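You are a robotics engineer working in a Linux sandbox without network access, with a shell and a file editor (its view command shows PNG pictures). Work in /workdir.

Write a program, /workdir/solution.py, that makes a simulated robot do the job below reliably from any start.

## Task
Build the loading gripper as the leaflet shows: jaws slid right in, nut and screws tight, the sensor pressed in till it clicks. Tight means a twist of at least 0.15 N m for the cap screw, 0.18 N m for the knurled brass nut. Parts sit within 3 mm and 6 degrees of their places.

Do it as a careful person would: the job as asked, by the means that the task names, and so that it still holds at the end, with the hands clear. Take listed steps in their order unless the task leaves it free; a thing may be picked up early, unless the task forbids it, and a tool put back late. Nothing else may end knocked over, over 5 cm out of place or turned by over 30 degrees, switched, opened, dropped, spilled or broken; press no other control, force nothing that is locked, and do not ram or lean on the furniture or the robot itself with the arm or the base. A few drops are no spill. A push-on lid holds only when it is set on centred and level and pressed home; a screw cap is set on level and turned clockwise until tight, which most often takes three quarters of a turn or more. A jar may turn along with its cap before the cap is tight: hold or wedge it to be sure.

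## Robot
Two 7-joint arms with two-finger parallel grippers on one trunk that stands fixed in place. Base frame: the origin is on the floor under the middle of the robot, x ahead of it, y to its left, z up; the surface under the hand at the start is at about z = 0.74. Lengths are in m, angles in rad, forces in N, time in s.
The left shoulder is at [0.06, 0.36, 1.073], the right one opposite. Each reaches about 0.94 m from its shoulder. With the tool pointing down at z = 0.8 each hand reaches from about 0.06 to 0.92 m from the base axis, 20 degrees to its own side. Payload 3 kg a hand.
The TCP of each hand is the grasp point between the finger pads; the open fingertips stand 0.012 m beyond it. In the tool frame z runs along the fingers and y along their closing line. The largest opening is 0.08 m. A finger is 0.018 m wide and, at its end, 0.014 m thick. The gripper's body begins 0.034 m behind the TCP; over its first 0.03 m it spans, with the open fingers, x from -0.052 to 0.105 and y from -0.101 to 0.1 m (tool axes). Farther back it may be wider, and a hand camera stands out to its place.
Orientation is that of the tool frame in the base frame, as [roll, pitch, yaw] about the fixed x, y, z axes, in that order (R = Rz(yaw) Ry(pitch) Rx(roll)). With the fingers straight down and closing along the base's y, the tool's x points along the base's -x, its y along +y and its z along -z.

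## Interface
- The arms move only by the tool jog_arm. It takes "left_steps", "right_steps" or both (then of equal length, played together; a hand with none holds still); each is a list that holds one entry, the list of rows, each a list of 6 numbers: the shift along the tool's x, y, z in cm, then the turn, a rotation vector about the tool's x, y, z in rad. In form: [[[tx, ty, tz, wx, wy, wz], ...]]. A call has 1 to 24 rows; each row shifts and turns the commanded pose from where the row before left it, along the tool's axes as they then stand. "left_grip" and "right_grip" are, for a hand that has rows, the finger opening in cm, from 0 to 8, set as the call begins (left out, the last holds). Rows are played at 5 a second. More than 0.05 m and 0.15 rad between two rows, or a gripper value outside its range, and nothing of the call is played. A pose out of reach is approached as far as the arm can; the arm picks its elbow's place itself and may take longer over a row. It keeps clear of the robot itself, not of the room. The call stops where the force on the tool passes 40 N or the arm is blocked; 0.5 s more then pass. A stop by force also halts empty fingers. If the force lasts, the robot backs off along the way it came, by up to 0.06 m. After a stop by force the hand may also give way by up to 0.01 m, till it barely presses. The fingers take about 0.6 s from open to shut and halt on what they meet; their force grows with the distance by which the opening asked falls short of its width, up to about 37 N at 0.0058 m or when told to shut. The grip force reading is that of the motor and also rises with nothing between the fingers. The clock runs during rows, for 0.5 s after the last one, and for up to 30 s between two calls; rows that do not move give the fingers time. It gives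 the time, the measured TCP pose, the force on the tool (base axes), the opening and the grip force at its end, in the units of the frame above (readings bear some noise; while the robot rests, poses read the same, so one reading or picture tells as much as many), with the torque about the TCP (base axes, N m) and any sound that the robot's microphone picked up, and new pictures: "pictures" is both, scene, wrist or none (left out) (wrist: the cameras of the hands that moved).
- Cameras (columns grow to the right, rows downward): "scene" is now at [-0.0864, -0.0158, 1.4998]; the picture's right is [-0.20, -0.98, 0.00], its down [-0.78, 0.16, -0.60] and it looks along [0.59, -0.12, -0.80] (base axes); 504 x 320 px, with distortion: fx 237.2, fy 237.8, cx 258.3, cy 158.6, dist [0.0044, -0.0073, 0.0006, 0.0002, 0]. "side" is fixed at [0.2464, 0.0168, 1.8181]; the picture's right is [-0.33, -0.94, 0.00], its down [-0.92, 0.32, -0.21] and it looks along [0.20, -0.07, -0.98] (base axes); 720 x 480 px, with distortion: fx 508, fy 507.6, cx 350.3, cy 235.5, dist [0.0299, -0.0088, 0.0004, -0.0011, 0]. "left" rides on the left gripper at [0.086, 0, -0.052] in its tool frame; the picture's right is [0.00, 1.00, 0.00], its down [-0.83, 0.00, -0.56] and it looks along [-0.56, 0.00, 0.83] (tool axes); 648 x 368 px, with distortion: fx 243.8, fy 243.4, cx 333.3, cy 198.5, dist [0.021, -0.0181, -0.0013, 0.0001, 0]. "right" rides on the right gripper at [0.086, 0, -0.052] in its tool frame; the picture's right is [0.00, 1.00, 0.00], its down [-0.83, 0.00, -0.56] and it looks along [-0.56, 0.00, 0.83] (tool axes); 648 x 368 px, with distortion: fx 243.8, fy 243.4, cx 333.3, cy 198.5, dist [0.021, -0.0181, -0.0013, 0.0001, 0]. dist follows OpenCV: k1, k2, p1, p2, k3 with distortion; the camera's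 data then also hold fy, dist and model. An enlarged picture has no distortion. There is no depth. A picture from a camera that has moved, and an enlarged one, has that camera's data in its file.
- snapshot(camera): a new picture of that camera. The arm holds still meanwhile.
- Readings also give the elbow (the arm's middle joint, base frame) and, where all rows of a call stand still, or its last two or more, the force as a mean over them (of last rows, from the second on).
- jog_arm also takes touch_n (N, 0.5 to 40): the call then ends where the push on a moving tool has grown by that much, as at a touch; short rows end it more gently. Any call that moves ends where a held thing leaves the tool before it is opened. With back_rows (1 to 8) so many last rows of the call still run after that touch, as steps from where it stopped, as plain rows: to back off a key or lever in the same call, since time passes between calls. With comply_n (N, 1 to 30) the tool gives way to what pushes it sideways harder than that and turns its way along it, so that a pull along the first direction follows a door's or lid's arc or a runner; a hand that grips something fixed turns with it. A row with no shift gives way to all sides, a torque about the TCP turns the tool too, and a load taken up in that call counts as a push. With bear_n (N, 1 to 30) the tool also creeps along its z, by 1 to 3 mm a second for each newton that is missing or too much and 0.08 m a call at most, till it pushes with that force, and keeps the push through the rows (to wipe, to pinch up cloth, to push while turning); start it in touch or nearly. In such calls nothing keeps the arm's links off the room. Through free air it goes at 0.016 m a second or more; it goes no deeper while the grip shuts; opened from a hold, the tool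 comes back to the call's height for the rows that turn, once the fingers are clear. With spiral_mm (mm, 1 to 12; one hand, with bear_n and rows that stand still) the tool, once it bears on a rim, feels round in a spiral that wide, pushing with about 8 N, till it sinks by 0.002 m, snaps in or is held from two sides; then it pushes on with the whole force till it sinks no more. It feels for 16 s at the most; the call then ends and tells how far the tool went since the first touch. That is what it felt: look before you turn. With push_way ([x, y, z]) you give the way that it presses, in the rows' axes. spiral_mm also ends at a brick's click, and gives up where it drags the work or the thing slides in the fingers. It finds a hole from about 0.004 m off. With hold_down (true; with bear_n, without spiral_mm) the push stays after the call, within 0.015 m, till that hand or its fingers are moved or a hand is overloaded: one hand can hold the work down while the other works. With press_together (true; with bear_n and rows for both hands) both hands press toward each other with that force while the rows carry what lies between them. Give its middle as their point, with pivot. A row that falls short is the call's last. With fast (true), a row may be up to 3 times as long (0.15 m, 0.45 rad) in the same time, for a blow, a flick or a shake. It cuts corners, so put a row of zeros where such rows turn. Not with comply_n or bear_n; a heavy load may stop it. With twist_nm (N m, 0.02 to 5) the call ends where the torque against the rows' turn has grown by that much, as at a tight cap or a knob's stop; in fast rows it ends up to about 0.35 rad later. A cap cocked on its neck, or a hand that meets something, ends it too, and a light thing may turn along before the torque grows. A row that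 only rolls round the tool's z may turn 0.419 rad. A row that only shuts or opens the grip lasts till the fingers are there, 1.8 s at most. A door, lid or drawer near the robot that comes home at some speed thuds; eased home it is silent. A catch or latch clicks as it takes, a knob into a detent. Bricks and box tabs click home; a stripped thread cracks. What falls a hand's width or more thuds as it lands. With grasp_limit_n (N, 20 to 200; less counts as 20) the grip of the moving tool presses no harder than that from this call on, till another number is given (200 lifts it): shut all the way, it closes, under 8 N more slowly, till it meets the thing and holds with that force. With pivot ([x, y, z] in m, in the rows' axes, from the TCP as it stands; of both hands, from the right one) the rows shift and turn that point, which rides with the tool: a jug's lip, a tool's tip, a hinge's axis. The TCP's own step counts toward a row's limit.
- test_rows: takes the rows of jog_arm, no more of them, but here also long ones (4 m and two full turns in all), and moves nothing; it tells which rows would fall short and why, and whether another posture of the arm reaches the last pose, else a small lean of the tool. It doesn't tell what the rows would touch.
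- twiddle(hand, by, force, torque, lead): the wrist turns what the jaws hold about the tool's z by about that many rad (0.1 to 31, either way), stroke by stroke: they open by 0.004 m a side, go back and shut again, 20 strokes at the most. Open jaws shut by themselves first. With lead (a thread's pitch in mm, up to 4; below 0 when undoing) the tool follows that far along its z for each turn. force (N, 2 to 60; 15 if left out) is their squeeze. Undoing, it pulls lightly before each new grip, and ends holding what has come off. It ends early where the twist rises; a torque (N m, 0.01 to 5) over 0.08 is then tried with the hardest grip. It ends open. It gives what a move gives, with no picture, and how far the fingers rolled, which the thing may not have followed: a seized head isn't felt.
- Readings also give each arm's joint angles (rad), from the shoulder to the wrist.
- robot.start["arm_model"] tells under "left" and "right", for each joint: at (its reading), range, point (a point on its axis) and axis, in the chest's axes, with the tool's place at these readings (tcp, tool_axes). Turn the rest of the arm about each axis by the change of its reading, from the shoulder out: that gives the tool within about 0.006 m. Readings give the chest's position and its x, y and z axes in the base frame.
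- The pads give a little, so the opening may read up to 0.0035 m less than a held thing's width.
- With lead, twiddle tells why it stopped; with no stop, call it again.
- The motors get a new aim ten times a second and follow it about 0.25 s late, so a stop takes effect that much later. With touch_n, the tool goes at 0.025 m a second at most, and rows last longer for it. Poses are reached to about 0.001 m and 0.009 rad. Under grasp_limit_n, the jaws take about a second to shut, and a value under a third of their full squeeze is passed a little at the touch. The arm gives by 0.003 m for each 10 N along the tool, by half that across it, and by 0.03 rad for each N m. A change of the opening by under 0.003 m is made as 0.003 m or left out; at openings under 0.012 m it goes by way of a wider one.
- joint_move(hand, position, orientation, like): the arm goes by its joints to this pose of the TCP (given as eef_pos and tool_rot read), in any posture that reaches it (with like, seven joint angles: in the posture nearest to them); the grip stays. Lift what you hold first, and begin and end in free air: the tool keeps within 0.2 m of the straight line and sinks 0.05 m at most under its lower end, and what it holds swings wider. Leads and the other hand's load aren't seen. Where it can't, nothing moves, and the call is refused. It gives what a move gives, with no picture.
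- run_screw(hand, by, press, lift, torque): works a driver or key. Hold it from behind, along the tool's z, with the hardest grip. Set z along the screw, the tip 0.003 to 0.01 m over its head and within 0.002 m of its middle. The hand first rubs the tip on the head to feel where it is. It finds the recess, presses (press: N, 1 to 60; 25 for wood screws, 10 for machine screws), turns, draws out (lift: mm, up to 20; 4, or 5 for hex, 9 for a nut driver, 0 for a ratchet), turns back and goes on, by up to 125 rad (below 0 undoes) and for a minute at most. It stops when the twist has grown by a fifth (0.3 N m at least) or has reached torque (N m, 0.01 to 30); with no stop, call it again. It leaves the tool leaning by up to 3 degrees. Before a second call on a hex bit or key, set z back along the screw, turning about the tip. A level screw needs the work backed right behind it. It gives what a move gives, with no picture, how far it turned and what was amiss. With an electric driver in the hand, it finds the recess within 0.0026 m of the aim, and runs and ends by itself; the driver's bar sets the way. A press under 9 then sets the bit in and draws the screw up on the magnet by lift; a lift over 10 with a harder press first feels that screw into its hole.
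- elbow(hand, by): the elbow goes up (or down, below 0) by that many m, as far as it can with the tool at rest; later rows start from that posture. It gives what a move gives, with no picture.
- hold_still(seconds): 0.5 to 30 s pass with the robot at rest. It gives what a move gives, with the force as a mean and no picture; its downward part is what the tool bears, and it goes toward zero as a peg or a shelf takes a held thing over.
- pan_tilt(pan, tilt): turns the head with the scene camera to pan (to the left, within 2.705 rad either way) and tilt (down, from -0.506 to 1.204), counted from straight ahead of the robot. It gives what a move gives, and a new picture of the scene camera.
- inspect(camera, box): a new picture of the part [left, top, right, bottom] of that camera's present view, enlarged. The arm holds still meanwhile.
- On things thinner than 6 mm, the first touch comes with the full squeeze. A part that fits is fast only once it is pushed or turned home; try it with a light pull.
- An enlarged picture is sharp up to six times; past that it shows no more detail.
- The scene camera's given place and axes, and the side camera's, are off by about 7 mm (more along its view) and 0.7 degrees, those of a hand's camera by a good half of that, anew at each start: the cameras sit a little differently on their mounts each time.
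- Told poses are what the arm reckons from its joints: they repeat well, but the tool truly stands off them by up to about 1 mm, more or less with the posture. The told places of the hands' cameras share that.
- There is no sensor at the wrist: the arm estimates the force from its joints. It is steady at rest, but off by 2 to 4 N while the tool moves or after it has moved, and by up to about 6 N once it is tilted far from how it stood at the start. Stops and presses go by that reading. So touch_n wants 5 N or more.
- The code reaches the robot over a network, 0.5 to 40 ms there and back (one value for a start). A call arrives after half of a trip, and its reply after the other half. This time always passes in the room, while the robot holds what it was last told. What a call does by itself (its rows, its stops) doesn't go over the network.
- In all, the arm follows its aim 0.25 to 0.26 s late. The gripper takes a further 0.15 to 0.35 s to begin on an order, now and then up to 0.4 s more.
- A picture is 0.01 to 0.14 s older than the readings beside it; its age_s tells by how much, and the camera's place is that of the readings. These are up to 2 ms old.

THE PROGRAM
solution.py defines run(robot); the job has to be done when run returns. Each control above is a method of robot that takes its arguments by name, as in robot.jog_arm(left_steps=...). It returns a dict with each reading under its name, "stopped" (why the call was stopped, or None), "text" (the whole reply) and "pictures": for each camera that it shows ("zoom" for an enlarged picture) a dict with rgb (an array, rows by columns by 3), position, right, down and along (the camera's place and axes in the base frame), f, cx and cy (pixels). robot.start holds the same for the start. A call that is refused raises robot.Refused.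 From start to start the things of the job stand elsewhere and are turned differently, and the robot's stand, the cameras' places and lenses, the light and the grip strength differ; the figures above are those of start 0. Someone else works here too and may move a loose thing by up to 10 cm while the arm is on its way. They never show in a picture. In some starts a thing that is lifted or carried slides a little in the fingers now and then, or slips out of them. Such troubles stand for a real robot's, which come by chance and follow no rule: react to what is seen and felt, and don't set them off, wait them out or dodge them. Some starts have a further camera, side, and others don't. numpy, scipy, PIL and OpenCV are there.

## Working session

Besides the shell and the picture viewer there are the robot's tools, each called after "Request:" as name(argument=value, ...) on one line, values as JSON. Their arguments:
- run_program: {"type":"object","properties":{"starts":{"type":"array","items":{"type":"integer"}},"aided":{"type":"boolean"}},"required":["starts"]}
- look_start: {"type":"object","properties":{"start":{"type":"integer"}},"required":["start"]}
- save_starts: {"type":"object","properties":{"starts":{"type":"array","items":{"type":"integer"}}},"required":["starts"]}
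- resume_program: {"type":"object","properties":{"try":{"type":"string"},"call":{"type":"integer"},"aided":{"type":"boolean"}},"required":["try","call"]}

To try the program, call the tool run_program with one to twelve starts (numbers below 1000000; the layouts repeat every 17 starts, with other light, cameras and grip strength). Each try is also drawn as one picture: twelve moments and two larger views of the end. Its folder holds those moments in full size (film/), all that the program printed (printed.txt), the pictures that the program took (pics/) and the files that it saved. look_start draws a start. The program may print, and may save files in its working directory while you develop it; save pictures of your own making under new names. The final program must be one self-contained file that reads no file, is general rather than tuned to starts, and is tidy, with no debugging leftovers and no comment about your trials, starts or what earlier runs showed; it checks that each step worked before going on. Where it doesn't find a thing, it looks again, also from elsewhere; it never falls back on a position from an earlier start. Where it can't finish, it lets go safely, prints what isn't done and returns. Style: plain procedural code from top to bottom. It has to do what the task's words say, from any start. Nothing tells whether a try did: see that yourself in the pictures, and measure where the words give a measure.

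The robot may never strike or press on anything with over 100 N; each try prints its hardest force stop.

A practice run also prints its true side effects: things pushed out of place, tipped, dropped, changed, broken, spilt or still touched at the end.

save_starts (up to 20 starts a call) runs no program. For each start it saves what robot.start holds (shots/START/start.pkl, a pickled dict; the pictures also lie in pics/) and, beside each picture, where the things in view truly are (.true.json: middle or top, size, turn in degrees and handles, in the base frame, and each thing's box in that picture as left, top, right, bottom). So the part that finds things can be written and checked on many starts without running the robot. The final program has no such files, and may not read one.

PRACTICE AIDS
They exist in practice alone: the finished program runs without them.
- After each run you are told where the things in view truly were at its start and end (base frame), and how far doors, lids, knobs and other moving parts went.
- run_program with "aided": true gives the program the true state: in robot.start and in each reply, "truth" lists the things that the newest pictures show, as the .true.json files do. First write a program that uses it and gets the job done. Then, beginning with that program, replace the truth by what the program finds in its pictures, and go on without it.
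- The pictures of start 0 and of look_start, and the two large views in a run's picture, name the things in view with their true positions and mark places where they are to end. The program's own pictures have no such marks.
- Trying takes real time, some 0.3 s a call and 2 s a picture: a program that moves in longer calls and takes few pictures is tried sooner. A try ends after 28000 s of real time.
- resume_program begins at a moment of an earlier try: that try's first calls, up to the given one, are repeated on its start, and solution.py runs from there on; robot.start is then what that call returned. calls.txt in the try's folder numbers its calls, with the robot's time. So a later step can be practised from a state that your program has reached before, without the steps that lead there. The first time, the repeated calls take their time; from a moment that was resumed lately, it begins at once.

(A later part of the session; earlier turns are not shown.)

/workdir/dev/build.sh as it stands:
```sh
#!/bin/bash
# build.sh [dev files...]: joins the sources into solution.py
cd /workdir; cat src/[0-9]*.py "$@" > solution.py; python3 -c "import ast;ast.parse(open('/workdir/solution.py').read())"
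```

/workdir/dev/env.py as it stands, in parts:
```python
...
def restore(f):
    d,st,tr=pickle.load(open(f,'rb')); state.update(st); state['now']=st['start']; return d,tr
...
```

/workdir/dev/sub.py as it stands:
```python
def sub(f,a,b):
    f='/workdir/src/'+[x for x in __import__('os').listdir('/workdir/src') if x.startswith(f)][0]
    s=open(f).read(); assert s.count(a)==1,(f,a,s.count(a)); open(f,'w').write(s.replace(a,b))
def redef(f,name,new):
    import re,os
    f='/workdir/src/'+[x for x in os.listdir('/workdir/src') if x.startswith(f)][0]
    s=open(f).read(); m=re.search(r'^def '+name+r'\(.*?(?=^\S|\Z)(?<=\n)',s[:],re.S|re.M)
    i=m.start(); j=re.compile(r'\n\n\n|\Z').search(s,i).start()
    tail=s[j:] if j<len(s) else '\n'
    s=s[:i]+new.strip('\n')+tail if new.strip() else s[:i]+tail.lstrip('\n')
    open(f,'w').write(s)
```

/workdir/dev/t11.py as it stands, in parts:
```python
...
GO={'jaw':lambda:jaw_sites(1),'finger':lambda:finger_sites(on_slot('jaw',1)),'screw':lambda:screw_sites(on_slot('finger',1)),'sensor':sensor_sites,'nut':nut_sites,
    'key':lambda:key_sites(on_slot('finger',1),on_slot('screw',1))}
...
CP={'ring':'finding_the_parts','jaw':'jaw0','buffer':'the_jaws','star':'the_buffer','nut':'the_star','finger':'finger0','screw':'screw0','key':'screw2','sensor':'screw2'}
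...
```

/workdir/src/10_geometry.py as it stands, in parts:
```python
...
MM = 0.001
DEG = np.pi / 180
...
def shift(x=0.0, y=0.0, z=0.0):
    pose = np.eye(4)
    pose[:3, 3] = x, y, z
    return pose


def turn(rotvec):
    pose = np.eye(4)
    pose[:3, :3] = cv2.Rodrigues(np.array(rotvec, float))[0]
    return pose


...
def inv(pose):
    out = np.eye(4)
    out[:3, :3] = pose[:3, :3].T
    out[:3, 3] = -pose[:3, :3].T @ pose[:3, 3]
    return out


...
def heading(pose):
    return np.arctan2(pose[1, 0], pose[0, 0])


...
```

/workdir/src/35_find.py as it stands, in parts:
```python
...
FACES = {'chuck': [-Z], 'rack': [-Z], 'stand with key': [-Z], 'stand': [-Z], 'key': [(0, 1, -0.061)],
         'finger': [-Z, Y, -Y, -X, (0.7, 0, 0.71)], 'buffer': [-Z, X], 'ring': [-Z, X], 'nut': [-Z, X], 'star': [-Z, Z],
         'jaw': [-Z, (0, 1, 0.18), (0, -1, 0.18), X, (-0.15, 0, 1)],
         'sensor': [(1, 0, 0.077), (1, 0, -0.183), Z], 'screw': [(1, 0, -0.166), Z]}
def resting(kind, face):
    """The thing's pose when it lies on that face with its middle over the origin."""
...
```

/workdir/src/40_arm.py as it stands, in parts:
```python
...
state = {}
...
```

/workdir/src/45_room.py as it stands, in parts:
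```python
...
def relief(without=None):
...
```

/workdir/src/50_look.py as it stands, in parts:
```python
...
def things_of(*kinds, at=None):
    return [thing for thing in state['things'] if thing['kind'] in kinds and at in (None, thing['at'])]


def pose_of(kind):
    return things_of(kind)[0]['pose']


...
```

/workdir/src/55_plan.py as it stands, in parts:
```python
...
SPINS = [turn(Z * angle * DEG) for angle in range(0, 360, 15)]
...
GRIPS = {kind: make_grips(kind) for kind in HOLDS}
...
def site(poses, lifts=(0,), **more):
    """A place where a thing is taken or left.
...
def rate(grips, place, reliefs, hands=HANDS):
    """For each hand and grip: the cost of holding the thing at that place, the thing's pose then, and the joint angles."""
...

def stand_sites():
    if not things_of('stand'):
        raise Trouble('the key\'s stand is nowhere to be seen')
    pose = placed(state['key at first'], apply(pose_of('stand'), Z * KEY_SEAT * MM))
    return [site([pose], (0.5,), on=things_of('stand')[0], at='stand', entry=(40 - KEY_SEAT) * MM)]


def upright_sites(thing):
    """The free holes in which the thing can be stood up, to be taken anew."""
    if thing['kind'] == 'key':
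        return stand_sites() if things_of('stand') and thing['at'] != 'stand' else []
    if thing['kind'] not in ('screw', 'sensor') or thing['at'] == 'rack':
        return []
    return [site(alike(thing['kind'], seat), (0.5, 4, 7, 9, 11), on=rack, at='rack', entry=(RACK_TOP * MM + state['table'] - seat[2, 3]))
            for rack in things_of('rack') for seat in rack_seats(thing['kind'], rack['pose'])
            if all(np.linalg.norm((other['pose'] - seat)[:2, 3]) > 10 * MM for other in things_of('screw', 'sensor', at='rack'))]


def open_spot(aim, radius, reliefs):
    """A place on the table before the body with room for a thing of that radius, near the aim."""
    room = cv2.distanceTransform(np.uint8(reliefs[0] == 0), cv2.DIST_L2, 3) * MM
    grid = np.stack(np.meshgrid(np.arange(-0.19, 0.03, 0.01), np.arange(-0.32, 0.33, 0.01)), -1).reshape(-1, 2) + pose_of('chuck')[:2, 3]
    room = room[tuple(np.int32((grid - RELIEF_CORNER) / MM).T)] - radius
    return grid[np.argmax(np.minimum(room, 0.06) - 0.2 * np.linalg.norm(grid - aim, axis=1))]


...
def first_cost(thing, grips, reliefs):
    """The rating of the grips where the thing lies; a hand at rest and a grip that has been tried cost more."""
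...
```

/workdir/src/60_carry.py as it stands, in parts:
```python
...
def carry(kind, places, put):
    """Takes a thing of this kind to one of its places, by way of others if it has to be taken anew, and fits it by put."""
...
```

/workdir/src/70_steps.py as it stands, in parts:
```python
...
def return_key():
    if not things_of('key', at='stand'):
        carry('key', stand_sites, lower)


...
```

```bash
cd /workdir && cat src/35_*.py
```

```text
# ---------------------------------------------------------------- finding things in a picture

# Hue (degrees) and strength of each colour, counted from the table's wood, and its lightness.
COLOURS = {'table': (0, 360, 0, 0.07, -1.0, 9), 'red': (-18, 60, 0.25, 9, -9, 9), 'orange': (-55, -25, 0.38, 9, -9, 9),
           'bronze': (-140, -30, 0.14, 9, -9, 9), 'brass': (-140, -62, 0.12, 9, -9, 9), 'wood': (-55, 30, 0.06, 0.35, -9, 9),
           'green': (165, 205, 0.3, 9, -9, 9), 'blue': (105, 145, 0.62, 9, -9, 9), 'slate': (105, 140, 0.34, 0.62, -9, 9),
           'steel': (100, 140, 0.13, 0.38, -0.9, 9), 'paper': (95, 145, 0.12, 0.36, -0.1, 9), 'black': (0, 360, 0, 0.45, -9, -0.75)}
WARMTHS = np.arange(0.24, 0.8, 0.02)
# For each kind of thing: how many there are, the colour that gives it away, and the turn that leaves it the same.
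KINDS = {'chuck': (1, 'slate', 120), 'rack': (1, 'wood', 360), 'stand with key': (1, 'orange', 180), 'key': (0, 'orange', 360),
         'finger': (3, 'red', 360), 'buffer': (1, 'blue', 0), 'sensor': (1, 'green', 0), 'ring': (1, 'bronze', 0),
         'nut': (1, 'bronze', 0), 'star': (1, 'steel', 120), 'stand': (0, 'steel', 90), 'jaw': (3, 'steel', 360),
         'screw': (3, 'black', 0)}
# The faces on which each kind can lie, as directions in its own axes; the usual one comes first.
FACES = {'chuck': [-Z], 'rack': [-Z], 'stand with key': [-Z], 'stand': [-Z], 'key': [(0, 1, -0.061)],
         'finger': [-Z, Y, -Y, -X, (0.7, 0, 0.71)], 'buffer': [-Z, X], 'ring': [-Z, X], 'nut': [-Z, X], 'star': [-Z, Z],
         'jaw': [-Z, (0, 1, 0.18), (0, -1, 0.18), X, (-0.15, 0, 1)],
         'sensor': [(1, 0, 0.077), (1, 0, -0.183), Z], 'screw': [(1, 0, -0.166), Z]}


def resting(kind, face):
    """The thing's pose when it lies on that face with its middle over the origin."""
    face, shape = unit(np.array(face, float)), SHAPES[kind]
    axis = np.cross(face, -Z)
    pose = turn((unit(axis) if axis.any() else X) * np.arccos(-face[2]))
    middle = apply(pose, shape['middle'])
    return shift(-middle[0], -middle[1], -apply(pose, shape['corners'])[:, 2].min()) @ pose


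def colour_masks(view):
    """Which pixels have each of the colours, taking the warmest broad tone in the picture for the table's."""
    if 'masks' not in view:
        logs = np.log(cv2.GaussianBlur(np.float32(view['rgb']), (0, 0), 0.9) + 6)
        tones = np.dstack([logs[..., 0] - logs[..., 1], logs[..., 2] - logs[..., 1], logs[..., 1]])
        bare = tones[~silhouette(view, solids_of(state['things'])) & (tones[..., 2] > 3.8)][::7]
        warmth = bare[:, 0] - bare[:, 1]
        counts = np.array([np.sum(np.abs(warmth - w) < 0.04) for w in WARMTHS])
        broad = (counts > 0.012 * logs[..., 0].size) & (counts >= np.maximum(np.roll(counts, 1), np.roll(counts, -1)))
        if broad.any():
            state['wood'][view['hand']] = np.median(bare[np.abs(warmth - WARMTHS[broad][-1]) < 0.06], 0)
        red, blue, light = np.float32(tones - state['wood'].get(view['hand'], [0.17, -0.26, 4.8])).transpose(2, 0, 1)
        strength, hue = cv2.cartToPolar(red.copy(), blue.copy(), angleInDegrees=True)
        view['masks'] = {name: ((hue - h0) % 360 <= h1 - h0) & (s0 <= strength) & (strength < s1) & (l0 < light) & (light < l1)
                         for name, (h0, h1, s0, s1, l0, l1) in COLOURS.items()}
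        for metal in ('bronze', 'brass', 'steel'):
            view['masks'][metal] |= view['rgb'][..., 1] > 245  # glare
    return view['masks']


def solids_of(things):
    return [(SHAPES[thing['kind']], thing['pose']) for thing in things]


def scale_at(view, point):
    """Pixels to a metre."""
    return view['f'] / np.linalg.norm(view['camera'][:3, 3] - point)


def look_up(image, pixels, outside=0):
    u, v = np.moveaxis(np.rint(pixels).astype(int), -1, 0)
    inside = (u >= 0) & (v >= 0) & (u < image.shape[1]) & (v < image.shape[0])
    return np.where(inside, image[np.where(inside, v, 0), np.where(inside, u, 0)], outside)


def silhouette(view, things, grow=0.0):
    mask = np.zeros(view['rgb'].shape[:2], np.uint8)
    for shape, pose in things:
        for solid in shape['solids']:
            outline = cv2.convexHull(np.int32(np.clip(project(view, apply(pose, solid['points'])), -9000, 9000)))
            cv2.fillConvexPoly(mask, outline, 1)
            cv2.polylines(mask, [outline], True, 1, 1 + int(2 * grow * scale_at(view, pose[:3, 3])))
    return mask > 0


def colour_share(view, shape, pose, also=(), moves=np.zeros((1, 3))):
    """The share of the shape that has its right colours, for each of these shifts."""
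    masks, total = colour_masks(view), 0
    for colour, points in shape['filling'].items():
        pixels = project(view, apply(pose, points) + moves[:, None])
        total = total + np.any([look_up(masks[name], pixels) for name in (colour, *also)], axis=0).sum(1)
    return total / sum(len(points) for points in shape['filling'].values())


def edge_share(view, shape, pose, others=(), slack=0.25 * MM):
    """How well the picture's edges lie on the shape's, from 0 to 1."""
    points, tangents = seen_edges(view, shape, pose, others)
    if len(points) < 12:
        return 0.0
    spread = max(0.9, slack * scale_at(view, pose[:3, 3]))
    offsets, strengths = find_edges(view, pose, points, tangents, 2 * spread + 1)[2:]
    return np.mean((np.minimum(strengths / 3, 1) * np.exp(-0.5 * (offsets / spread) ** 2)).max(1))


def shown_share(view, shape, pose, others=()):
    """The share of the shape that is in the picture and not behind or inside the others."""
    points = apply(pose, np.vstack(list(shape['filling'].values())))
    pixels = project(view, points)
    shown = (pixels > 3).all(1) & (pixels < np.array(view['rgb'].shape[1::-1]) - 4).all(1)
    for other, at in others:
        shown[shown] = ~hidden(apply(inv(at), points[shown]), apply(inv(at), view['camera'][:3, 3]), other, 0.5 * MM)
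    return shown.mean()


def likeness(view, shape, pose, others=()):
    """How well the shape at that pose accounts for the picture, from 0 to 1."""
    masks, shown = colour_masks(view), shown_share(view, shape, pose, others)
    rim = silhouette(view, [(shape, pose)], 4 * MM) & ~silhouette(view, [(shape, pose), *others], 2 * MM)
    spill = np.sum(masks[next(iter(shape['filling']))] & rim) / max(rim.sum(), 1)
    colours = min(1, colour_share(view, shape, pose)[0] / 0.7 / max(shown, 0.5))
    return edge_share(view, shape, pose, others) * np.sqrt(colours) * np.clip(1.15 - spill, 0, 1) * min(1, 0.1 + shown)


def evidence(view, shape, pose, others):
    """By how many patches of the picture the shape's edges are borne out, less those that belie them."""
    points, tangents = seen_edges(view, shape, pose, others)
    if len(points) < 12:
        return 0.0
    size = max(3.0, 1.5 * MM * scale_at(view, pose[:3, 3]))
    pixels, _, offsets, strengths = find_edges(view, pose, points, tangents, size)
    found = (np.minimum(strengths / 3, 1) * np.exp(-0.5 * (3 * offsets / size) ** 2)).max(1)
    patches = np.unique(pixels // size, axis=0, return_inverse=True)[1].ravel()
    return np.sum(np.bincount(patches, found - 0.5) / np.bincount(patches))


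def overlap(a, b):
    """The share of thing a that lies inside thing b."""
    points = apply(inv(b['pose']) @ a['pose'], np.vstack(list(SHAPES[a['kind']]['filling'].values())))
    return np.mean(np.any([(points @ solid['planes'][:, :3].T + solid['planes'][:, 3]).max(1) < 1 * MM
                           for solid in SHAPES[b['kind']]['solids']], axis=0))


def middle_of(thing):
    return apply(thing['pose'], SHAPES[thing['kind']]['middle'])


def edge_maps(view, blur):
    """The strength of the picture's edges across each of eight directions, spread by that many pixels."""
    blur = int(round(blur))
    if ('edges', blur) not in view:
        dx, dy = (cv2.Sobel(view['smooth'], cv2.CV_32F, *order) / 8 for order in ((1, 0), (0, 1)))
        xx, xy, yy = (dx * dx).sum(2), (dx * dy).sum(2), (dy * dy).sum(2)
        strength = np.clip(np.sqrt(xx + yy) / view['noise'] / 6 - 0.2, 0, 1)
        double = np.arctan2(2 * xy, xx - yy)
        maps = [strength * np.maximum(np.cos(double - k * np.pi / 4), 0) ** 2 for k in range(8)]
        view['edges', blur] = np.stack([cv2.blur(cv2.dilate(np.float32(m), np.ones((blur, blur))), (3, 3)) for m in maps])
    return view['edges', blur]


def scan(view, shape, pose, reach, plane=(X, Y), others=(), coloured=True):
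    """Slides the shape in a plane, up to reach (m), over the picture's edges. Returns the best score and pose."""
    step = max(1.5 * MM if coloured else 0.7 * MM, reach / 14)
    line = np.arange(-int(reach / step), int(reach / step) + 1) * step
    moves = np.stack(np.meshgrid(line, line), -1).reshape(-1, 2) @ np.array(plane)
    colours = colour_share(view, shape, pose, moves=moves) if coloured else np.zeros(len(moves))
    moves, colours = moves[colours >= 0.5 * colours.max()], colours[colours >= 0.5 * colours.max()]
    points, tangents = seen_edges(view, shape, pose, others, thin=100)
    if len(points) < 12:
        return 0.0, pose
    along = project(view, apply(pose, points + 1e-4 * tangents)) - project(view, apply(pose, points))
    ways = np.rint(np.arctan2(-along[:, 0], along[:, 1]) * 8 / np.pi).astype(int) % 8
    maps = edge_maps(view, max(step * scale_at(view, apply(pose, shape['middle'])), 2))
    pixels = np.rint(project(view, apply(pose, points) + moves[:, None])).astype(int)
    u, v = np.moveaxis(np.clip(pixels, 0, [maps.shape[2] - 1, maps.shape[1] - 1]), -1, 0)
    scores = maps[ways, v, u].mean(1) + 0.4 * colours
    return scores.max(), shift(*moves[scores.argmax()]) @ pose


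def best_of(tried, count):
    """The poses of the best few of these (score, pose) pairs that differ from each other."""
    picked, top = [], max(score for score, _ in tried)
    for score, pose in sorted(tried, key=lambda pair: -pair[0]):
        if len(picked) < count and score > 0.8 * top and all(np.linalg.norm(gap(pose, p) * [100, 100, 100, 1, 1, 1]) > 0.4 for p in picked):
            picked.append(pose)
    return picked


def unspun(kind, pose, like):
    """The pose of a round thing, turned about its axis to be nearest the other."""
    twist = inv(pose) @ like
    return pose if KINDS.get(kind, (0, 0, 1))[2] else pose @ turn(Z * np.arctan2(twist[1, 0] - twist[0, 1], twist[0, 0] + twist[1, 1]))


def settle(view, shape, pose, others=(), reach=3 * MM):
    """Fits a thing that lies on a level face."""
    axes = shift(*apply(pose, shape['middle']))
    return fit_pose(view, shape, pose, [8 * MM, 8 * MM, 0.4 * MM, 0.003, 0.003, 0.3], others, reach, axes)[0]


def match(view, kind, pixel, faces, others=()):
    """The likeness and pose of the thing of this kind that best explains the picture round that pixel."""
    shape, poses = SHAPES[kind], []
    for face in faces:
        rest, tried = resting(kind, face), []
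        point = sight(view, pixel, state['table'] + apply(rest, shape['filling'].get(KINDS[kind][1], shape['corners']))[:, 2].mean())
        period = KINDS[kind][2] if abs(rest[2, 2]) > 0.999 else 360
        for yaw in np.arange(0, max(period, 1), min(15, 0.4 / shape['radius'])):
            tried.append(scan(view, shape, shift(*point[:2], state['table']) @ turn(Z * yaw * DEG) @ rest, 0.8 * shape['radius']))
        poses += [settle(view, shape, settle(view, shape, pose, others, 4 * MM), others, 2 * MM) for pose in best_of(tried, 4)]
    scores = [likeness(view, shape, pose, others) for pose in poses]
    # A face with few edges fits almost anything, so of the likely poses the one that explains the most wins.
    return max((pair for pair in zip(scores, poses) if pair[0] >= 0.75 * max(scores)),
               key=lambda pair: evidence(view, shape, pair[1], others), default=(0.0, None))


def spots(view, colour, radius, known):
    """Middles of the patches of that colour that lie on the table and aren't known things, the thickest first."""
    masks = colour_masks(view)
    ground = masks['table'] | masks['wood']
    scale = scale_at(view, sight(view, np.array(ground.shape[::-1]) / 2, state['table']))
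    broad = cv2.distanceTransform(np.uint8(~ground), cv2.DIST_L2, 3) > (radius + 25 * MM) * scale
    clear = cv2.distanceTransform(np.uint8(~broad), cv2.DIST_L2, 3) > (radius + 27 * MM) * scale
    mask = np.uint8(masks[colour] & clear & ~silhouette(view, known, 3 * MM))
    depth = cv2.distanceTransform(cv2.morphologyEx(mask, cv2.MORPH_CLOSE, np.ones((3, 3))), cv2.DIST_L2, 3)
    ring = np.c_[np.cos(np.arange(24) * np.pi / 12), np.sin(np.arange(24) * np.pi / 12)]
    for _ in range(40):
        thickness, pixel = cv2.minMaxLoc(depth)[1::2]
        scale = scale_at(view, sight(view, pixel, state['table']))
        if thickness < max(1.4, 0.07 * radius * scale):
            return
        around = np.concatenate([pixel + ring * (radius + more) * scale for more in (6 * MM, 14 * MM)])
        if look_up(ground, around, 0.4).mean() > 0.3 and not silhouette(view, known, 2 * MM)[pixel[::-1]]:
            yield np.array(pixel, float)
        cv2.circle(depth, pixel, int(max(0.9 * radius * scale, 2 * thickness)), 0, -1)


def search(view, kinds, known, any_face=False):
    """The things of these kinds that the picture shows, apart from the known ones."""
    found, known = [], list(known)
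    for colour in dict.fromkeys(KINDS[kind][1] for kind in KINDS if kind in kinds):
        rivals = [kind for kind in missing() if KINDS[kind][1] == colour]
        for pixel in spots(view, colour, max(SHAPES[kind]['radius'] for kind in rivals), known):
            tries = [(*match(view, kind, pixel, FACES[kind][:None if any_face else 1], known), kind) for kind in rivals]
            score, pose, kind = max(tries, key=lambda one: one[0])
            if score > 0.45:
                found.append({'kind': kind, 'pose': pose, 'score': score, 'at': 'table'})
                known.append((SHAPES[kind], pose))
    return found


def rack_seats(kind, rack):
    """The poses of a screw or the sensor standing in the rack."""
    holes, depth = {'screw': (SCREW_HOLES, 17), 'sensor': ((SENSOR_HOLE,), 20)}[kind]
    return [rack @ shift(x * MM, 0, (RACK_TOP - depth) * MM) for x in holes]


def search_rack(view, rack, known):
    """The screws and the sensor that stand in the rack."""
    found = []
    for kind in ('screw', 'sensor'):
        shape = SHAPES[kind]
        for seat in rack_seats(kind, rack):
            pose = fit_pose(view, shape, seat, [0.5 * MM] * 3 + [0.01, 0.01, 0.001], known, 1.5 * MM)[0]
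            masks, top = colour_masks(view), project(view, apply(pose, shape['corners'][shape['corners'][:, 2] > 0.02]))
            top = (4 * top + top.mean(0)) / 5
            score = edge_share(view, shape, pose, known) * (1 - look_up(masks['wood'] | masks['table'], top, 1).mean()) ** 0.5
            if score > 0.4:
                found.append({'kind': kind, 'pose': pose, 'score': score + 0.15, 'at': 'rack'})
    return found


def find_holder(views, chuck):
    """The pose of the sensor's socket, which stands on the plate beside the body."""
    def score(pose):
        return sum(edge_share(view, SHAPES[kind], pose, [(SHAPES['chuck'], chuck)], 2.5 * MM)
                   + colour_share(view, SHAPES[kind], pose, ('slate', 'black', 'steel'))[0]
                   for view in views for kind in ('holder', 'plate'))
    foot = shift(*chuck[:2, 3], chuck[2, 3] - CHUCK_FLOOR)
    return max((foot @ turn(Z * yaw * DEG) @ shift(HOLDER_OUT) for yaw in range(0, 360, 2)), key=score)


def find_leaflet(views, chuck):
    """The pose of the leaflet, which stands somewhere behind the body."""
    across = np.linspace(-0.2, 0.2, 9)
    card = np.array([(0.5 * z, y, z) for y in across for z in (0.005, 0.02, 0.1)])
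    beside = np.array([(-0.012, y, 0) for y in across] + [(0.5 * z, y, z) for y in (-0.223, 0.223) for z in (0.005, 0.04, 0.08)])
    best = (0, None)
    places = np.stack(np.meshgrid(np.arange(0.09, 0.4, 0.008), np.arange(-0.3, 0.3, 0.012), [0]), -1).reshape(-1, 1, 3)
    places = places + [chuck[0, 3], chuck[1, 3], state['table']]
    for yaw in np.arange(-30, 31, 3) * DEG:
        score = 0
        for view in views:
            on, off = (project(view, apply(turn(Z * yaw), points) + places) for points in (card, beside))
            masks = colour_masks(view)
            score = score + (look_up(masks['paper'], on).mean(1) - look_up(masks['table'], on).mean(1)
                             + look_up(masks['table'], off).mean(1) - look_up(masks['paper'], off).mean(1)) \
                * np.minimum(1, 3 * look_up(masks['paper'], on).mean(1))
        best = max(best, (score.max(), shift(*places[score.argmax(), 0]) @ turn(Z * yaw)), key=lambda pair: pair[0])
    return best[1]
```

```bash
cd /workdir && cat src/50_*.py src/30_*.py; cat dev/debug.py dev/env.py
```

```text
# ---------------------------------------------------------------- looking round

WIDE = (130, 35, 535, 265)
SURVEY = [('left', 0.66, 0.25, 12), ('left', 0.47, 0.25, 22), ('right', 0.47, -0.25, 22), ('right', 0.66, -0.25, 12),
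          ('right', 0.6, 0.0, 18)]
SECOND_SURVEY = [('left', 0.42, 0.05, 24), ('left', 0.7, 0.1, 25), ('left', 0.56, 0.42, 22), ('right', 0.72, -0.1, 25),
                 ('right', 0.56, -0.42, 22), ('right', 0.38, -0.15, 20)]


def things_of(*kinds, at=None):
    return [thing for thing in state['things'] if thing['kind'] in kinds and at in (None, thing['at'])]


def pose_of(kind):
    return things_of(kind)[0]['pose']


def forget(thing):
    """Notes a thing as lost, with all that stands in it."""
    inside = [other for other in state['things'] if other['at'] == thing['kind']]
    kinds = ['stand with key'] if thing['kind'] == 'stand' and inside else [one['kind'] for one in [thing] + inside]
    state['things'] = [other for other in state['things'] if other is not thing and other['at'] != thing['kind']]
    state['lost'] += [{'kind': kind, 'near': middle_of(thing)} for kind in kinds]


def missing():
    return [kind for kind in KINDS if any(lost['kind'] == kind for lost in state['lost'])]


def screens(view, *without):
    """All that may hide something in this picture, but for the given things."""
    if 'fingers' not in view:
        view['fingers'] = hand_solid(view)
    return [view['fingers']] + [(SHAPES[thing['kind']], where(thing, view)) for thing in state['things']
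                                if not any(thing is one for one in without)]


def where(thing, view):
    """The thing's pose; if the picture's hand holds it, as it was when the picture was taken."""
    held = state['held'].get(view['hand'])
    return view['tool'] @ held[1] if held and held[0] is thing else thing['pose']


def overview(stations):
    views = []
    for hand, x, y, pitch in stations:
        try:
            travel(hand, shift(x, y, state['table'] + 0.37) @ turn(Y * pitch * DEG) @ DOWN)
            views.append(photograph(hand, WIDE))
        except Trouble as trouble:
            print(f'One view is left out: {trouble}.')
            state['aim'] = {hand: tool(hand) for hand in HANDS}
    return views


def calibrate(hand, chuck):
    """Looks at the body from several sides and finds from that how the camera sits on the hand."""
    shape, views = SHAPES['chuck'], []
    facing = np.arctan2(chuck['pose'][1, 3] - 0.36 * SIDE[hand], chuck['pose'][0, 3])
    for yaw, tilt, back, up in ((-75, 0, 0, 0.14), (20, 30, 0.04, 0.2), (30, 0, 0, 0.12), (115, 0, 0, 0.14), (160, -18, 0.05, 0.15)):
        pose = shift(*chuck['pose'][:3, 3]) @ turn(Z * facing) @ shift(-back, 0, up) @ turn(-Z * SIDE[hand] * yaw * DEG) \
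            @ turn(Y * tilt * DEG) @ DOWN
        if postures(hand, pose[None])[1][0] > 0.05:
            travel(hand, pose)
            view = zoom_on(hand, apply(chuck['pose'], shape['corners'][shape['corners'][:, 2] > -1 * MM]), 2 * MM)
            others = screens(view, chuck)
            seen = fit_pose(view, shape, chuck['pose'], [6 * MM] * 3 + [0.015] * 3, others, 9 * MM)[0]
            seen, share = fit_pose(view, shape, seen, [3 * MM] * 3 + [0.01] * 3, others, 2 * MM)
            if share > 0.4:
                views.append((view, inv(view['camera']) @ seen @ shift(z=15 * MM)))
    if len(views) < 3:
        raise Trouble(f'the {hand} hand sees too little of the body')
    mount, body = state['mount'][hand], placed(chuck['pose'], [*chuck['pose'][:2, 3], state['table'] + CHUCK_FLOOR])

    def misses(x):
        return np.concatenate([gap(body @ nudge(x[:6]) @ shift(z=15 * MM), view['tool'] @ mount @ nudge(x[6:]) @ seen)
                               / ([0.2 * MM] * 3 + [0.002] * 3) for view, seen in views]
                              + [x / [20 * MM, 20 * MM, 0.7 * MM, 0.004, 0.004, 0.05, 4 * MM, 4 * MM, 4 * MM, 0.01, 0.01, 0.01]])
    x = least_squares(misses, np.zeros(12), loss='soft_l1', x_scale=1e-3).x
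    x = least_squares(misses, x, loss='cauchy', f_scale=2, x_scale=1e-3).x
    note('calibrate', hand, x / MM, misses(x)[:-12].reshape(-1, 6).std(0), len(views))
    state['mount'][hand], chuck['pose'] = mount @ nudge(x[6:]), body @ nudge(x[:6])
    return [view for view, _ in views]


def adopt(finds):
    """Takes the best of these finds for things, as long as one of their kind is lost."""
    for find in sorted(finds, key=lambda find: -find['score']):
        near = np.linalg.norm((middle_of(find) - pose_of('chuck')[:3, 3])[:2]) < 0.7
        apart = all(overlap(find, thing) < 0.15 or find['at'] == thing['kind'] for thing in state['things'] if thing['at'] != 'hand')
        if near and apart and find['kind'] in missing():
            note('found', find['kind'], middle_of(find), round(heading(find['pose']) / DEG), round(find['score'], 2))
            state['lost'].pop([lost['kind'] for lost in state['lost']].index(find['kind']))
            state['things'].append(find)
            if find['kind'] == 'stand with key':
                find['kind'], state['key at first'] = 'stand', raised(find['pose'], KEY_SEAT * MM)
                state['things'].append({'kind': 'key', 'pose': state['key at first'], 'at': 'stand'})


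def take_stock(views, any_face=False):
    """Finds the things that are missing, the bigger and plainer kinds first."""
    for kinds in (['rack', 'stand with key', 'key', 'finger'], ['buffer', 'sensor', 'ring', 'nut', 'star', 'stand'], ['jaw'], ['screw']):
        kinds, finds = [kind for kind in kinds if kind in missing()], []
        for view in views if kinds else ():
            finds += [find for find in search(view, kinds, screens(view), any_face) if find['kind'] in kinds]
            for rack in things_of('rack') if {'sensor', 'screw'} & set(kinds) else ():
                finds += [find for find in search_rack(view, rack['pose'], screens(view)) if find['kind'] in kinds]
        adopt(finds)


def stations_round(point):
    """Places from which to see what lies round this point."""
    x, y = np.clip(point[:2], (0.36, -0.55), (0.78, 0.55))
    near, far = HANDS if y > 0 else HANDS[::-1]
    return [(near, x, y, 20), (far if abs(y) < 0.2 else near, x - 0.05, y - 0.12 * SIDE[near], 20), (near, x - 0.08, y + 0.1 * SIDE[near], 10)]


def look_closer(hand, thing):
    """Makes sure in an enlarged picture on which of its faces a thing lies."""
    view = zoom_on(hand, middle_of(thing)[None], 1.8 * SHAPES[thing['kind']]['radius'])
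    score, pose = match(view, thing['kind'], project(view, middle_of(thing)), FACES[thing['kind']], screens(view, thing))
    if score > 0.45:
        note('closer', thing['kind'], gap(thing['pose'], pose) / MM, round(score, 2))
        show(view, SHAPES[thing['kind']], pose)
        thing['pose'] = pose


def look_again(thoroughly):
    """Looks for the lost things where they last were and, if asked, everywhere else."""
    stations = [station for lost in state['lost'] if lost['near'] is not None for station in stations_round(lost['near'])]
    for lost in state['lost']:
        lost['near'] = None
    for station in stations + (SECOND_SURVEY + SURVEY) * thoroughly:
        if state['lost']:
            views, known = overview([station]), len(state['things'])
            take_stock(views, any_face=True)
            keep(f'look{state["calls"]}', views)
            for thing in state['things'][known:]:
                if thing['at'] == 'table' and len(FACES[thing['kind']]) > 1:
                    look_closer(station[0], thing)


def survey():
    """Finds the body, calibrates the cameras on it, and finds everything else."""
    views, finds = [], []
    for stations in (SURVEY, SECOND_SURVEY):
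        if not finds:
            views += overview(stations)
            finds = [find for view in views for find in search(view, ['chuck'], [])]
    if not finds:
        raise Trouble('the body is nowhere to be seen')
    chuck = dict(max(finds, key=lambda find: find['score']), at='fixed')
    leaflet = {'kind': 'leaflet', 'pose': find_leaflet(views, chuck['pose']), 'at': 'fixed'}
    state['things'] = [chuck, leaflet]
    close = calibrate('right', chuck) + calibrate('left', chuck)
    for view in views + close:
        view['camera'] = view['tool'] @ state['mount'][view['hand']]
    holder = find_holder(views[-1:] + close, chuck['pose'])
    state['things'] += [{'kind': kind, 'pose': holder, 'at': 'fixed'} for kind in ('holder', 'plate')]
    state['lost'] = [lost for lost in state['lost'] if lost['kind'] != 'chuck']
    keep('survey', (views, close))
    take_stock(views)
    take_stock(views, any_face=True)
    look_again(thoroughly=True)


# ---------------------------------------------------------------- fitting a shape to a picture

def project(view, points):
    local = apply(inv(view['camera']), points)
    return local[..., :2] / np.maximum(local[..., 2:], 1e-3) * view['f'] + view['centre']


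def sight(view, pixels, height):
    """Where the rays through these pixels meet the level plane at this height."""
    pixels = np.asarray(pixels, float)
    rays = np.concatenate([(pixels - view['centre']) / view['f'], np.ones(pixels.shape[:-1] + (1,))], -1)
    rays = rays @ view['camera'][:3, :3].T
    eye = view['camera'][:3, 3]
    return eye + rays * (height - eye[2]) / np.minimum(rays[..., 2:], -1e-3)


def hidden(points, eye, shape, grow):
    """Which points the shape, grown by that much, hides from the eye (all in the shape's axes)."""
    out = np.zeros(len(points), bool)
    rays = eye - points
    aside = np.linalg.norm(np.cross(shape['middle'] - points, unit(rays)), axis=1)
    near = np.flatnonzero(aside < shape['radius'] + abs(grow))
    for solid in shape['solids'] if len(near) else ():
        normals, offsets = solid['planes'][:, :3], solid['planes'][:, 3] - grow
        outside = points[near] @ normals.T + offsets
        slope = rays[near] @ normals.T
        cross = -outside / np.where(np.abs(slope) < 1e-12, 1e-12, slope)
        enter = np.where(slope < 0, cross, 0).max(1)
        leave = np.where(slope >= 0, cross, 1).min(1)
        out[near[np.maximum(enter, 0) < np.minimum(leave, 1)]] = True
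    return out


def seen_edges(view, shape, pose, others=(), thin=None):
    """Points and tangents, in the shape's axes, of the edges and outlines that this view shows."""
    eye = apply(inv(pose), view['camera'][:3, 3])
    edges = [shape['edges']]
    centre, axis, radius, taper = np.split(shape['rounds'], [3, 6, 7], axis=1)
    height = np.sum((eye - centre) * axis, axis=1, keepdims=True)
    facing = eye - centre - height * axis
    cosine = (radius - taper * height) / (np.linalg.norm(facing, axis=1, keepdims=True) + 1e-9)
    for side in (-1, 1):
        out = cosine * unit(facing) + side * np.sqrt(np.maximum(1 - cosine ** 2, 0)) * np.cross(axis, unit(facing))
        edges.append(np.c_[centre + radius * out, unit(axis - taper * out)][np.abs(cosine[:, 0]) < 0.97])
    edges = np.vstack(edges)
    edges = edges[::max(1, len(edges) // (2 * thin))] if thin else edges
    world = apply(pose, edges[:, :3])
    pixels = project(view, world)
    keep = (pixels > 4).all(1) & (pixels < np.array(view['rgb'].shape[1::-1]) - 5).all(1)
    keep &= np.abs(np.sum(unit(eye - edges[:, :3]) * edges[:, 3:], axis=1)) < 0.97
    keep[keep] = ~hidden(edges[keep, :3], eye, shape, -0.12 * MM)
    for other, at in others:
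        back = inv(at)
        keep[keep] = ~hidden(apply(back, world[keep]), apply(back, view['camera'][:3, 3]), other, 0.4 * MM)
    return edges[keep, :3], edges[keep, 3:]


def find_edges(view, pose, points, tangents, reach):
    """For each edge point its pixel, its normal, and the offsets and strengths of the picture's edges near it."""
    pixels = project(view, apply(pose, points))
    along = unit(project(view, apply(pose, points + 1e-4 * tangents)) - pixels)
    normals = along[:, ::-1] * [1, -1]
    steps = np.arange(-int(reach) - 2, int(reach) + 3)
    profile = 0
    for side in (-1.5, 0, 1.5):
        at = ((pixels + side * along)[:, None] + steps[:, None] * normals[:, None]).astype(np.float32)
        profile = profile + cv2.remap(view['smooth'], at, None, cv2.INTER_LINEAR, borderMode=cv2.BORDER_REPLICATE) / 3
    slope = np.linalg.norm(profile[:, 2:] - profile[:, :-2], axis=2) / 2
    left, middle, right = slope[:, :-2], slope[:, 1:-1], slope[:, 2:]
    peaks = np.where((middle > left) & (middle >= right) & (middle > view['noise']), middle, 0)
    offsets = steps[2:-2] + 0.5 * (left - right) / np.minimum(left - 2 * middle + right, -1e-6)
    best = np.argsort(-peaks, axis=1)[:, :4]
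    return pixels, normals, np.take_along_axis(offsets, best, 1), np.take_along_axis(peaks, best, 1) / view['noise']


def choose_edges(misses, strengths, spread):
    """Picks a picture edge for each point: its miss in pixels and a weight."""
    weights = np.minimum(strengths / 4, 1) * (1 + 0.15 * np.log(np.maximum(strengths, 1)))
    weights = weights * np.exp(-0.5 * np.minimum((misses / spread) ** 2, 60))
    pick = weights.argmax(1)[:, None]
    return np.take_along_axis(misses, pick, 1)[:, 0], np.take_along_axis(weights, pick, 1)[:, 0]


def fit_pose(view, shape, pose, sigmas, others=(), reach=3 * MM, axes=None):
    """Moves the pose till the shape's edges lie on the picture's.

    sigmas say how far it may shift and turn along the given axes (its own if left out).
    Returns the pose and the share of the shape's edges that were found."""
    axes = squared(pose if axes is None else axes)
    held, change, sigmas = squared(inv(axes) @ pose), np.zeros(6), np.array(sigmas, float)
    scale = view['f'] / np.linalg.norm(view['camera'][:3, 3] - apply(pose, shape['middle']))
    width, share = max(reach * scale, 3.0), 0.0
    while True:
        points, tangents = seen_edges(view, shape, pose, others)
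        if len(points) < 12:
            return pose, 0.0
        pixels, normals, offsets, strengths = find_edges(view, pose, points, tangents, width)
        last = width <= 3.0
        for spread in (1.3, 1.0, 1.0) if last else np.geomspace(width / 1.5, max(width / 4, 1.3), 4):
            now = np.sum((project(view, apply(pose, points)) - pixels) * normals, axis=1)
            misses, weights = choose_edges(offsets - now[:, None], strengths, spread)
            slopes = np.array([np.sum((project(view, apply(axes @ nudge(change + d) @ held, points)) - pixels) * normals,
                                      axis=1) - now for d in np.eye(6) * 1e-5]).T / 1e-5 * sigmas
            trust = weights / (4 * spread ** 2)
            change += sigmas * np.linalg.solve(slopes.T @ (slopes * trust[:, None]) + np.eye(6),
                                               slopes.T @ (misses * trust) - change / sigmas)
            pose = axes @ nudge(change) @ held
            share = np.mean((np.abs(misses) < 1.5) & (weights > 0.1))
        if last:
            return pose, share
        width = max(width / 2.2, 3.0)


def make_view(picture):
    camera = np.eye(4)
    camera[:3] = np.c_[picture['right'], picture['down'], picture['along'], picture['position']]
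    smooth = cv2.GaussianBlur(np.float32(255 * (picture['rgb'] / 255) ** 0.8), (0, 0), 0.8)
    grain = np.median(np.linalg.norm(smooth[:, 2:] - smooth[:, :-2], axis=2)) / 2
    return {'rgb': picture['rgb'], 'smooth': smooth, 'noise': max(1.0, 1.6 * grain),
            'camera': squared(camera), 'f': picture['f'], 'centre': np.array([picture['cx'], picture['cy']])}


import pickle, time
np.set_printoptions(precision=3, suppress=True, linewidth=200)
LOG = open('log.txt', 'w')
def note(*a):
    print(f"[{state['now'].get('clock', 0):.0f} c{state.get('calls', 0)}]", *a, file=LOG, flush=True)
def keep(name, data):
    slim = lambda vs: [{k: v for k, v in w.items() if k in ('rgb', 'camera', 'f', 'centre', 'hand', 'tool', 'opening', 'noise')} for w in vs]
    if name == 'survey': data = [slim(vs) for vs in data]
    if name.startswith('look'): data = slim(data)
    name = name.replace(' ', '_')
    pickle.dump((data, {k: v for k, v in state.items() if k not in ('robot', 'now')}, list(TRUTH.values())), open(name + '.pkl', 'wb'))
TRUTH = {}
plain_call = call
def call(name, **a):
    try: r = plain_call(name, **a)
    except Trouble as e:
        if 'refused' not in str(e): state['calls'] = state.get('calls', 0) + 1; say('DROP ' + name, HANDS[min((0, 1), key=lambda h: reading(HANDS[h], 'width'))], state['now'])
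        raise
    state['calls'] = state.get('calls', 0) + 1
    if r.get('stopped') and 'as much as was asked' not in r['stopped']: note('STOP', name, r['stopped'])
    if 'heard' in r['text']: note('HEARD', [l for l in r['text'].splitlines() if 'heard' in l])
    for t in r.get('truth', []): TRUTH[(t['name'], tuple(t['centre']))] = t
    return r
def show(view, shape, pose, others=()):
    im = (255 * (view['rgb'][..., ::-1] / 255) ** 0.8).astype(np.uint8).copy()
    p, t = seen_edges(view, shape, pose, others)
    if len(p):
        px, n, o, s = find_edges(view, pose, p, t, 3); m, w = choose_edges(o, s, 1.0)
        for (u, v), mm, ww in zip(px, m, w):
            cv2.circle(im, (int(u * 16), int(v * 16)), 14, (0, 255, 0) if abs(mm) < 1.5 and ww > .1 else (255, 0, 255), -1, cv2.LINE_AA, 4)
    cv2.imwrite(f"s{state['calls']:04d}.jpg", im)
    pickle.dump(({k: v for k, v in view.items() if k in ('rgb', 'camera', 'f', 'centre', 'hand', 'tool', 'opening')}, [k for k in SHAPES if SHAPES[k] is shape][0], pose,
                 [(t['kind'], t['pose'], t['at']) for t in state['things']], {h: (t['kind'], p) for h, (t, p) in state['held'].items()}), open(f"s{state['calls']:04d}.pkl", 'wb'))
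def checkpoint(name):
    note('CHECKPOINT', name); keep(name, None)
def resume(robot, f):
    d, st, tr = pickle.load(open(f, 'rb')); state.update(st, robot=robot, now=robot.start); state['at rest'] = False; state.setdefault('sounds', ''); state.setdefault('spin', 0.0); [t.update(pose=squared(t['pose'])) for t in state['things']]; state.setdefault('aim', {h: tool(h) for h in HANDS})

def say(tag,h,r):
    note(tag,(tool(h)[:3,3]/MM).round(1),round(heading(tool(h))/DEG),'lean',round(np.arccos(min(1,-tool(h)[2,2]))/DEG,1),'F',reading(h,'force'),'T',reading(h,'torque'),'w',reading(h,'width'),reading(h,'grip_force'),
         [l for l in r['text'].splitlines() if not l.startswith(('left_','right_','chest','head','clock','left j','right j'))])
import sys,glob,pickle,time,json,os
for f in sorted(glob.glob('/workdir/src/[0-9]*.py')): exec(compile(open(f).read(),f,'exec'))
np.set_printoptions(precision=3,suppress=True,linewidth=170)
NAMES={'base jaw':'jaw','gripper finger':'finger','bronze ring':'ring','blue buffer':'buffer','pusher star':'star','cap screw':'screw','knurled brass nut':'nut','green sensor':'sensor','screw rack':'rack','key stand':'key'}
def survey(n):
    f=sorted(glob.glob(f'/workdir/runs/*_start{n}/survey.pkl'))[-1]
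    o,t=pickle.load(open(f,'rb')); vs=[]
    for s in o:
        v=make_view(s['pic']); v.update(hand=s['hand'],tool=s['tool'],opening=0.08); vs.append(v)
    return vs,[(NAMES[x['name']],np.array(x['centre']),x) for x in t if x['name'] in NAMES]
def save(ims,cols,W=None,name='a'):
    if W: ims=[cv2.resize(i,(W,i.shape[0]*W//i.shape[1]),interpolation=cv2.INTER_AREA if W<i.shape[1] else cv2.INTER_CUBIC) for i in ims]
    H=max(i.shape[0] for i in ims); Wm=max(i.shape[1] for i in ims); ims=[cv2.copyMakeBorder(i,0,H-i.shape[0],0,Wm-i.shape[1],0) for i in ims]
    while len(ims)%cols: ims.append(np.zeros_like(ims[0]))
    cv2.imwrite(f'/workdir/v/{name}.png',np.vstack([np.hstack(ims[i:i+cols]) for i in range(0,len(ims),cols)]))
def overlay(view,items,z=2,others=()):
    im=cv2.resize((255*(view['rgb'][...,::-1]/255)**0.8).astype(np.uint8),None,fx=z,fy=z,interpolation=cv2.INTER_CUBIC)
    for shape,pose in items:
        p,t=seen_edges(view,shape,pose,others)
        if len(p):
            px,n,o,s=find_edges(view,pose,p,t,3); m,w=choose_edges(o,s,1.0)
            for (u,v),mm,ww in zip(px,m,w):
                cv2.circle(im,(int(((u+.5)*z-.5)*16),int(((v+.5)*z-.5)*16)),12,(0,255,0) if abs(mm)<1.5 and ww>.1 else (255,0,255),-1,cv2.LINE_AA,4)
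    return im
def note(*a): print(*a)
def keep(*a): pass
def restore(f):
    d,st,tr=pickle.load(open(f,'rb')); state.update(st); state['now']=st['start']; return d,tr
def prep(v):
    w=make_view(dict(rgb=v['rgb'],right=X,down=Y,along=Z,position=Z,f=v['f'],cx=0,cy=0)); w.update(v); return w
def shot(f):
    v,kind,pose,things,held=pickle.load(open(f,'rb')); v=prep(v)
    near=min([t for t in things if t[0]==kind],key=lambda t:np.linalg.norm((t[1]-pose)[:3,3])+(t[2]!='hand')*(v['hand'] in held and held[v['hand']][0]==kind))
    others=[hand_solid(v)]+[(SHAPES[k],p if a!='hand' else v['tool']@held[v['hand']][1]) for k,p,a in things if p is not near[1] and (a!='hand' or v['hand'] in held)]
    return v,kind,pose,others,near[2]
def topdown(extra=(),box=(0.25,0.95,-0.55,0.55),z=0.75):
    r=np.zeros(RELIEF_SIZE,np.uint16)
    for t in state['things']:
        if t['at']!='hand':
            (i,j),p=relief_patch(t); w=r[i:i+p.shape[0],j:j+p.shape[1]]; np.maximum(w,p,out=w)
    im=cv2.applyColorMap(np.uint8(np.clip(r/1300*255,0,255)),cv2.COLORMAP_TURBO); im[r==0]=255
    for pts,c in extra:
        for p in pts:
            i,j=((p[:2]-RELIEF_CORNER)/MM).astype(int); cv2.circle(im,(int(j),int(i)),1,c,-1)
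    a,b=((np.array([box[0],box[2]])-RELIEF_CORNER)/MM).astype(int),((np.array([box[1],box[3]])-RELIEF_CORNER)/MM).astype(int)
    return cv2.resize(im[a[0]:b[0],a[1]:b[1]][::-1,::-1],None,fx=z,fy=z,interpolation=cv2.INTER_AREA)
```

```bash
cd /workdir && cat > dev/t13.py <<'EOF'
exec(open('/workdir/dev/t11.py').read().split("def chainof")[0])
kind='key'
restore(f'/workdir/runs/035_start2/{CP[kind]}.pkl'); state['things']=[t for t in state['things'] if t['kind']!=kind]
spot=open_spot((0.45,0.2),0.06,relief()); print('stand',pose_of('stand')[:3,3],heading(state['key at first'])/DEG,'chuck',pose_of('chuck')[:3,3],spot)
G=GRIPS['key']; print(len(G['pose']))
th={'kind':kind,'at':'table','pose':np.eye(4)}; state['things'].append(th)
R=relief(th)
hole=rate(G,stand_sites()[0],R)
ends=[rate(G,p,R) for p in GO['key']()]
fin=lambda r:np.isfinite(r['cost'])
print('hole',fin(hole).sum(1),'ends',[fin(e).sum(1) for e in ends],[ (fin(e)&fin(hole)).sum(1) for e in ends])
for yaw in range(0,360,45):
    th['pose']=shift(*spot,0.74)@turn(Z*yaw*DEG)@resting(kind,FACES[kind][0])
    s=first_cost(th,G,R)
    print(yaw,fin(s).sum(1),(fin(s)&fin(hole)).sum(1))
both=np.flatnonzero(fin(s).any(0))
for g in both[::6]:
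    P=G['pose'][g]; print(g,P[:3,3]/MM,P[:3,2],P[:3,1],G['width'][g],hole['cost'][:,g])
print('hole grips')
for g in np.flatnonzero(fin(hole).any(0))[::6]:
    P=G['pose'][g]; print(g,P[:3,3]/MM,P[:3,2],P[:3,1],G['width'][g],hole['cost'][:,g])
EOF
python3 dev/t13.py
```

```text
stand [ 0.633 -0.251  0.74 ] 65.20843688244337 chuck [ 0.509 -0.02   0.796] [0.449 0.21 ]
254
hole [18 46] ends [array([6, 6]), array([22, 22]), array([22, 22])] [array([0, 6]), array([ 4, 22]), array([ 4, 22])]
0 [41 38] [0 0]
45 [32 46] [0 0]
90 [38 44] [0 0]
135 [41 38] [0 0]
180 [30 26] [0 0]
225 [37 46] [0 0]
270 [42 44] [0 0]
315 [45 36] [0 0]
51 [ 0.    -6.928 99.4  ] [ 0.     0.866 -0.5  ] [1. 0. 0.] 0.0716 [inf inf]
58 [ 0.  -5.5 95.4] [ 0.  1. -0.] [1. 0. 0.] 0.0716 [inf inf]
129 [ 0.    -8.745 65.853] [ 0.     0.866 -0.5  ] [1. 0. 0.] 0.005900000000000001 [inf inf]
137 [ 0.    -7.399 73.159] [ 0.     0.966 -0.259] [1. 0. 0.] 0.005900000000000001 [inf inf]
144 [ 0. -7. 66.] [ 0.  1. -0.] [1. 0. 0.] 0.005900000000000001 [inf inf]
150 [ 0.  -7.5 61.5] [ 0.  1. -0.] [-1.  0.  0.] 0.005900000000000001 [inf inf]
161 [ 0.    -8.409 68.406] [0.    0.966 0.259] [-1.  0.  0.] 0.005900000000000001 [inf inf]
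190 [16.  -5.5 95.4] [-0.  1.  0.] [0. 0. 1.] 0.019600000000000003 [inf inf]
hole grips
0 [ 0.   0.  98.4] [ 0.  0. -1.] [0. 1. 0.] 0.0178 [inf 0.1]
6 [-1.22   0.    98.141] [ 0.407  0.    -0.914] [0. 1. 0.] 0.0178 [ inf 0.56]
19 [ 0.     6.928 99.4  ] [ 0.    -0.866 -0.5  ] [1. 0. 0.] 0.0716 [3.775   inf]
25 [  0.      5.657 101.057] [ 0.    -0.707 -0.707] [-1.  0.  0.] 0.0716 [2.85  2.755]
31 [  0.      2.071 103.127] [ 0.    -0.259 -0.966] [1. 0. 0.] 0.0716 [2.388 2.018]
37 [  0.    0.  103.4] [ 0.  0. -1.] [-1.  0.  0.] 0.0716 [  inf 1.801]
43 [  0.     -4.    102.328] [ 0.     0.5   -0.866] [1. 0. 0.] 0.0716 [  inf 2.308]
112 [ 0.     7.399 73.159] [ 0.    -0.966 -0.259] [-1.  0.  0.] 0.005900000000000001 [  inf 4.912]
121 [ 0.     9.899 68.828] [ 0.    -0.707 -0.707] [1. 0. 0.] 0.005900000000000001 [3.537   inf]
```

```bash
cd /workdir && python3 - <<'EOF'
exec(open('dev/sub.py').read())
sub('55','''def stand_sites():''','''def stand_sites(spins=SPINS[:1]):''')
sub('55','''    return [site([pose], (0.5,), on=things_of('stand')[0]''','''    return [site([pose @ spin for spin in spins], (0.5,), on=things_of('stand')[0]''')
sub('55','''return stand_sites() if things_of''','''return stand_sites(SPINS) if things_of''')
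sub('70','''    if not things_of('key', at='stand'):
        carry('key', stand_sites, lower)''','''    if not any(abs(heading(key['pose'] @ inv(state['key at first']))) < 15 * DEG for key in things_of('key', at='stand')):
        carry('key', stand_sites, lower)''')
EOF
timeout 500 python3 dev/t12.py key
```

```text
key (0, 1, -0.061) [0.449 0.2  ]
plan key right to stand 8.9 [0.449 0.2   0.747] tilts [27, 60] grip [ 0.    -6.928 99.4  ]
plan key right to screw 0.28 [ 0.632 -0.251  0.799] tilts [0, 0] grip [ 0.   0.  98.4]
      ok 3 4.1887902047863905
```

```bash
cd /workdir && dev/build.sh dev/debug.py
```

```text
(no output)
```

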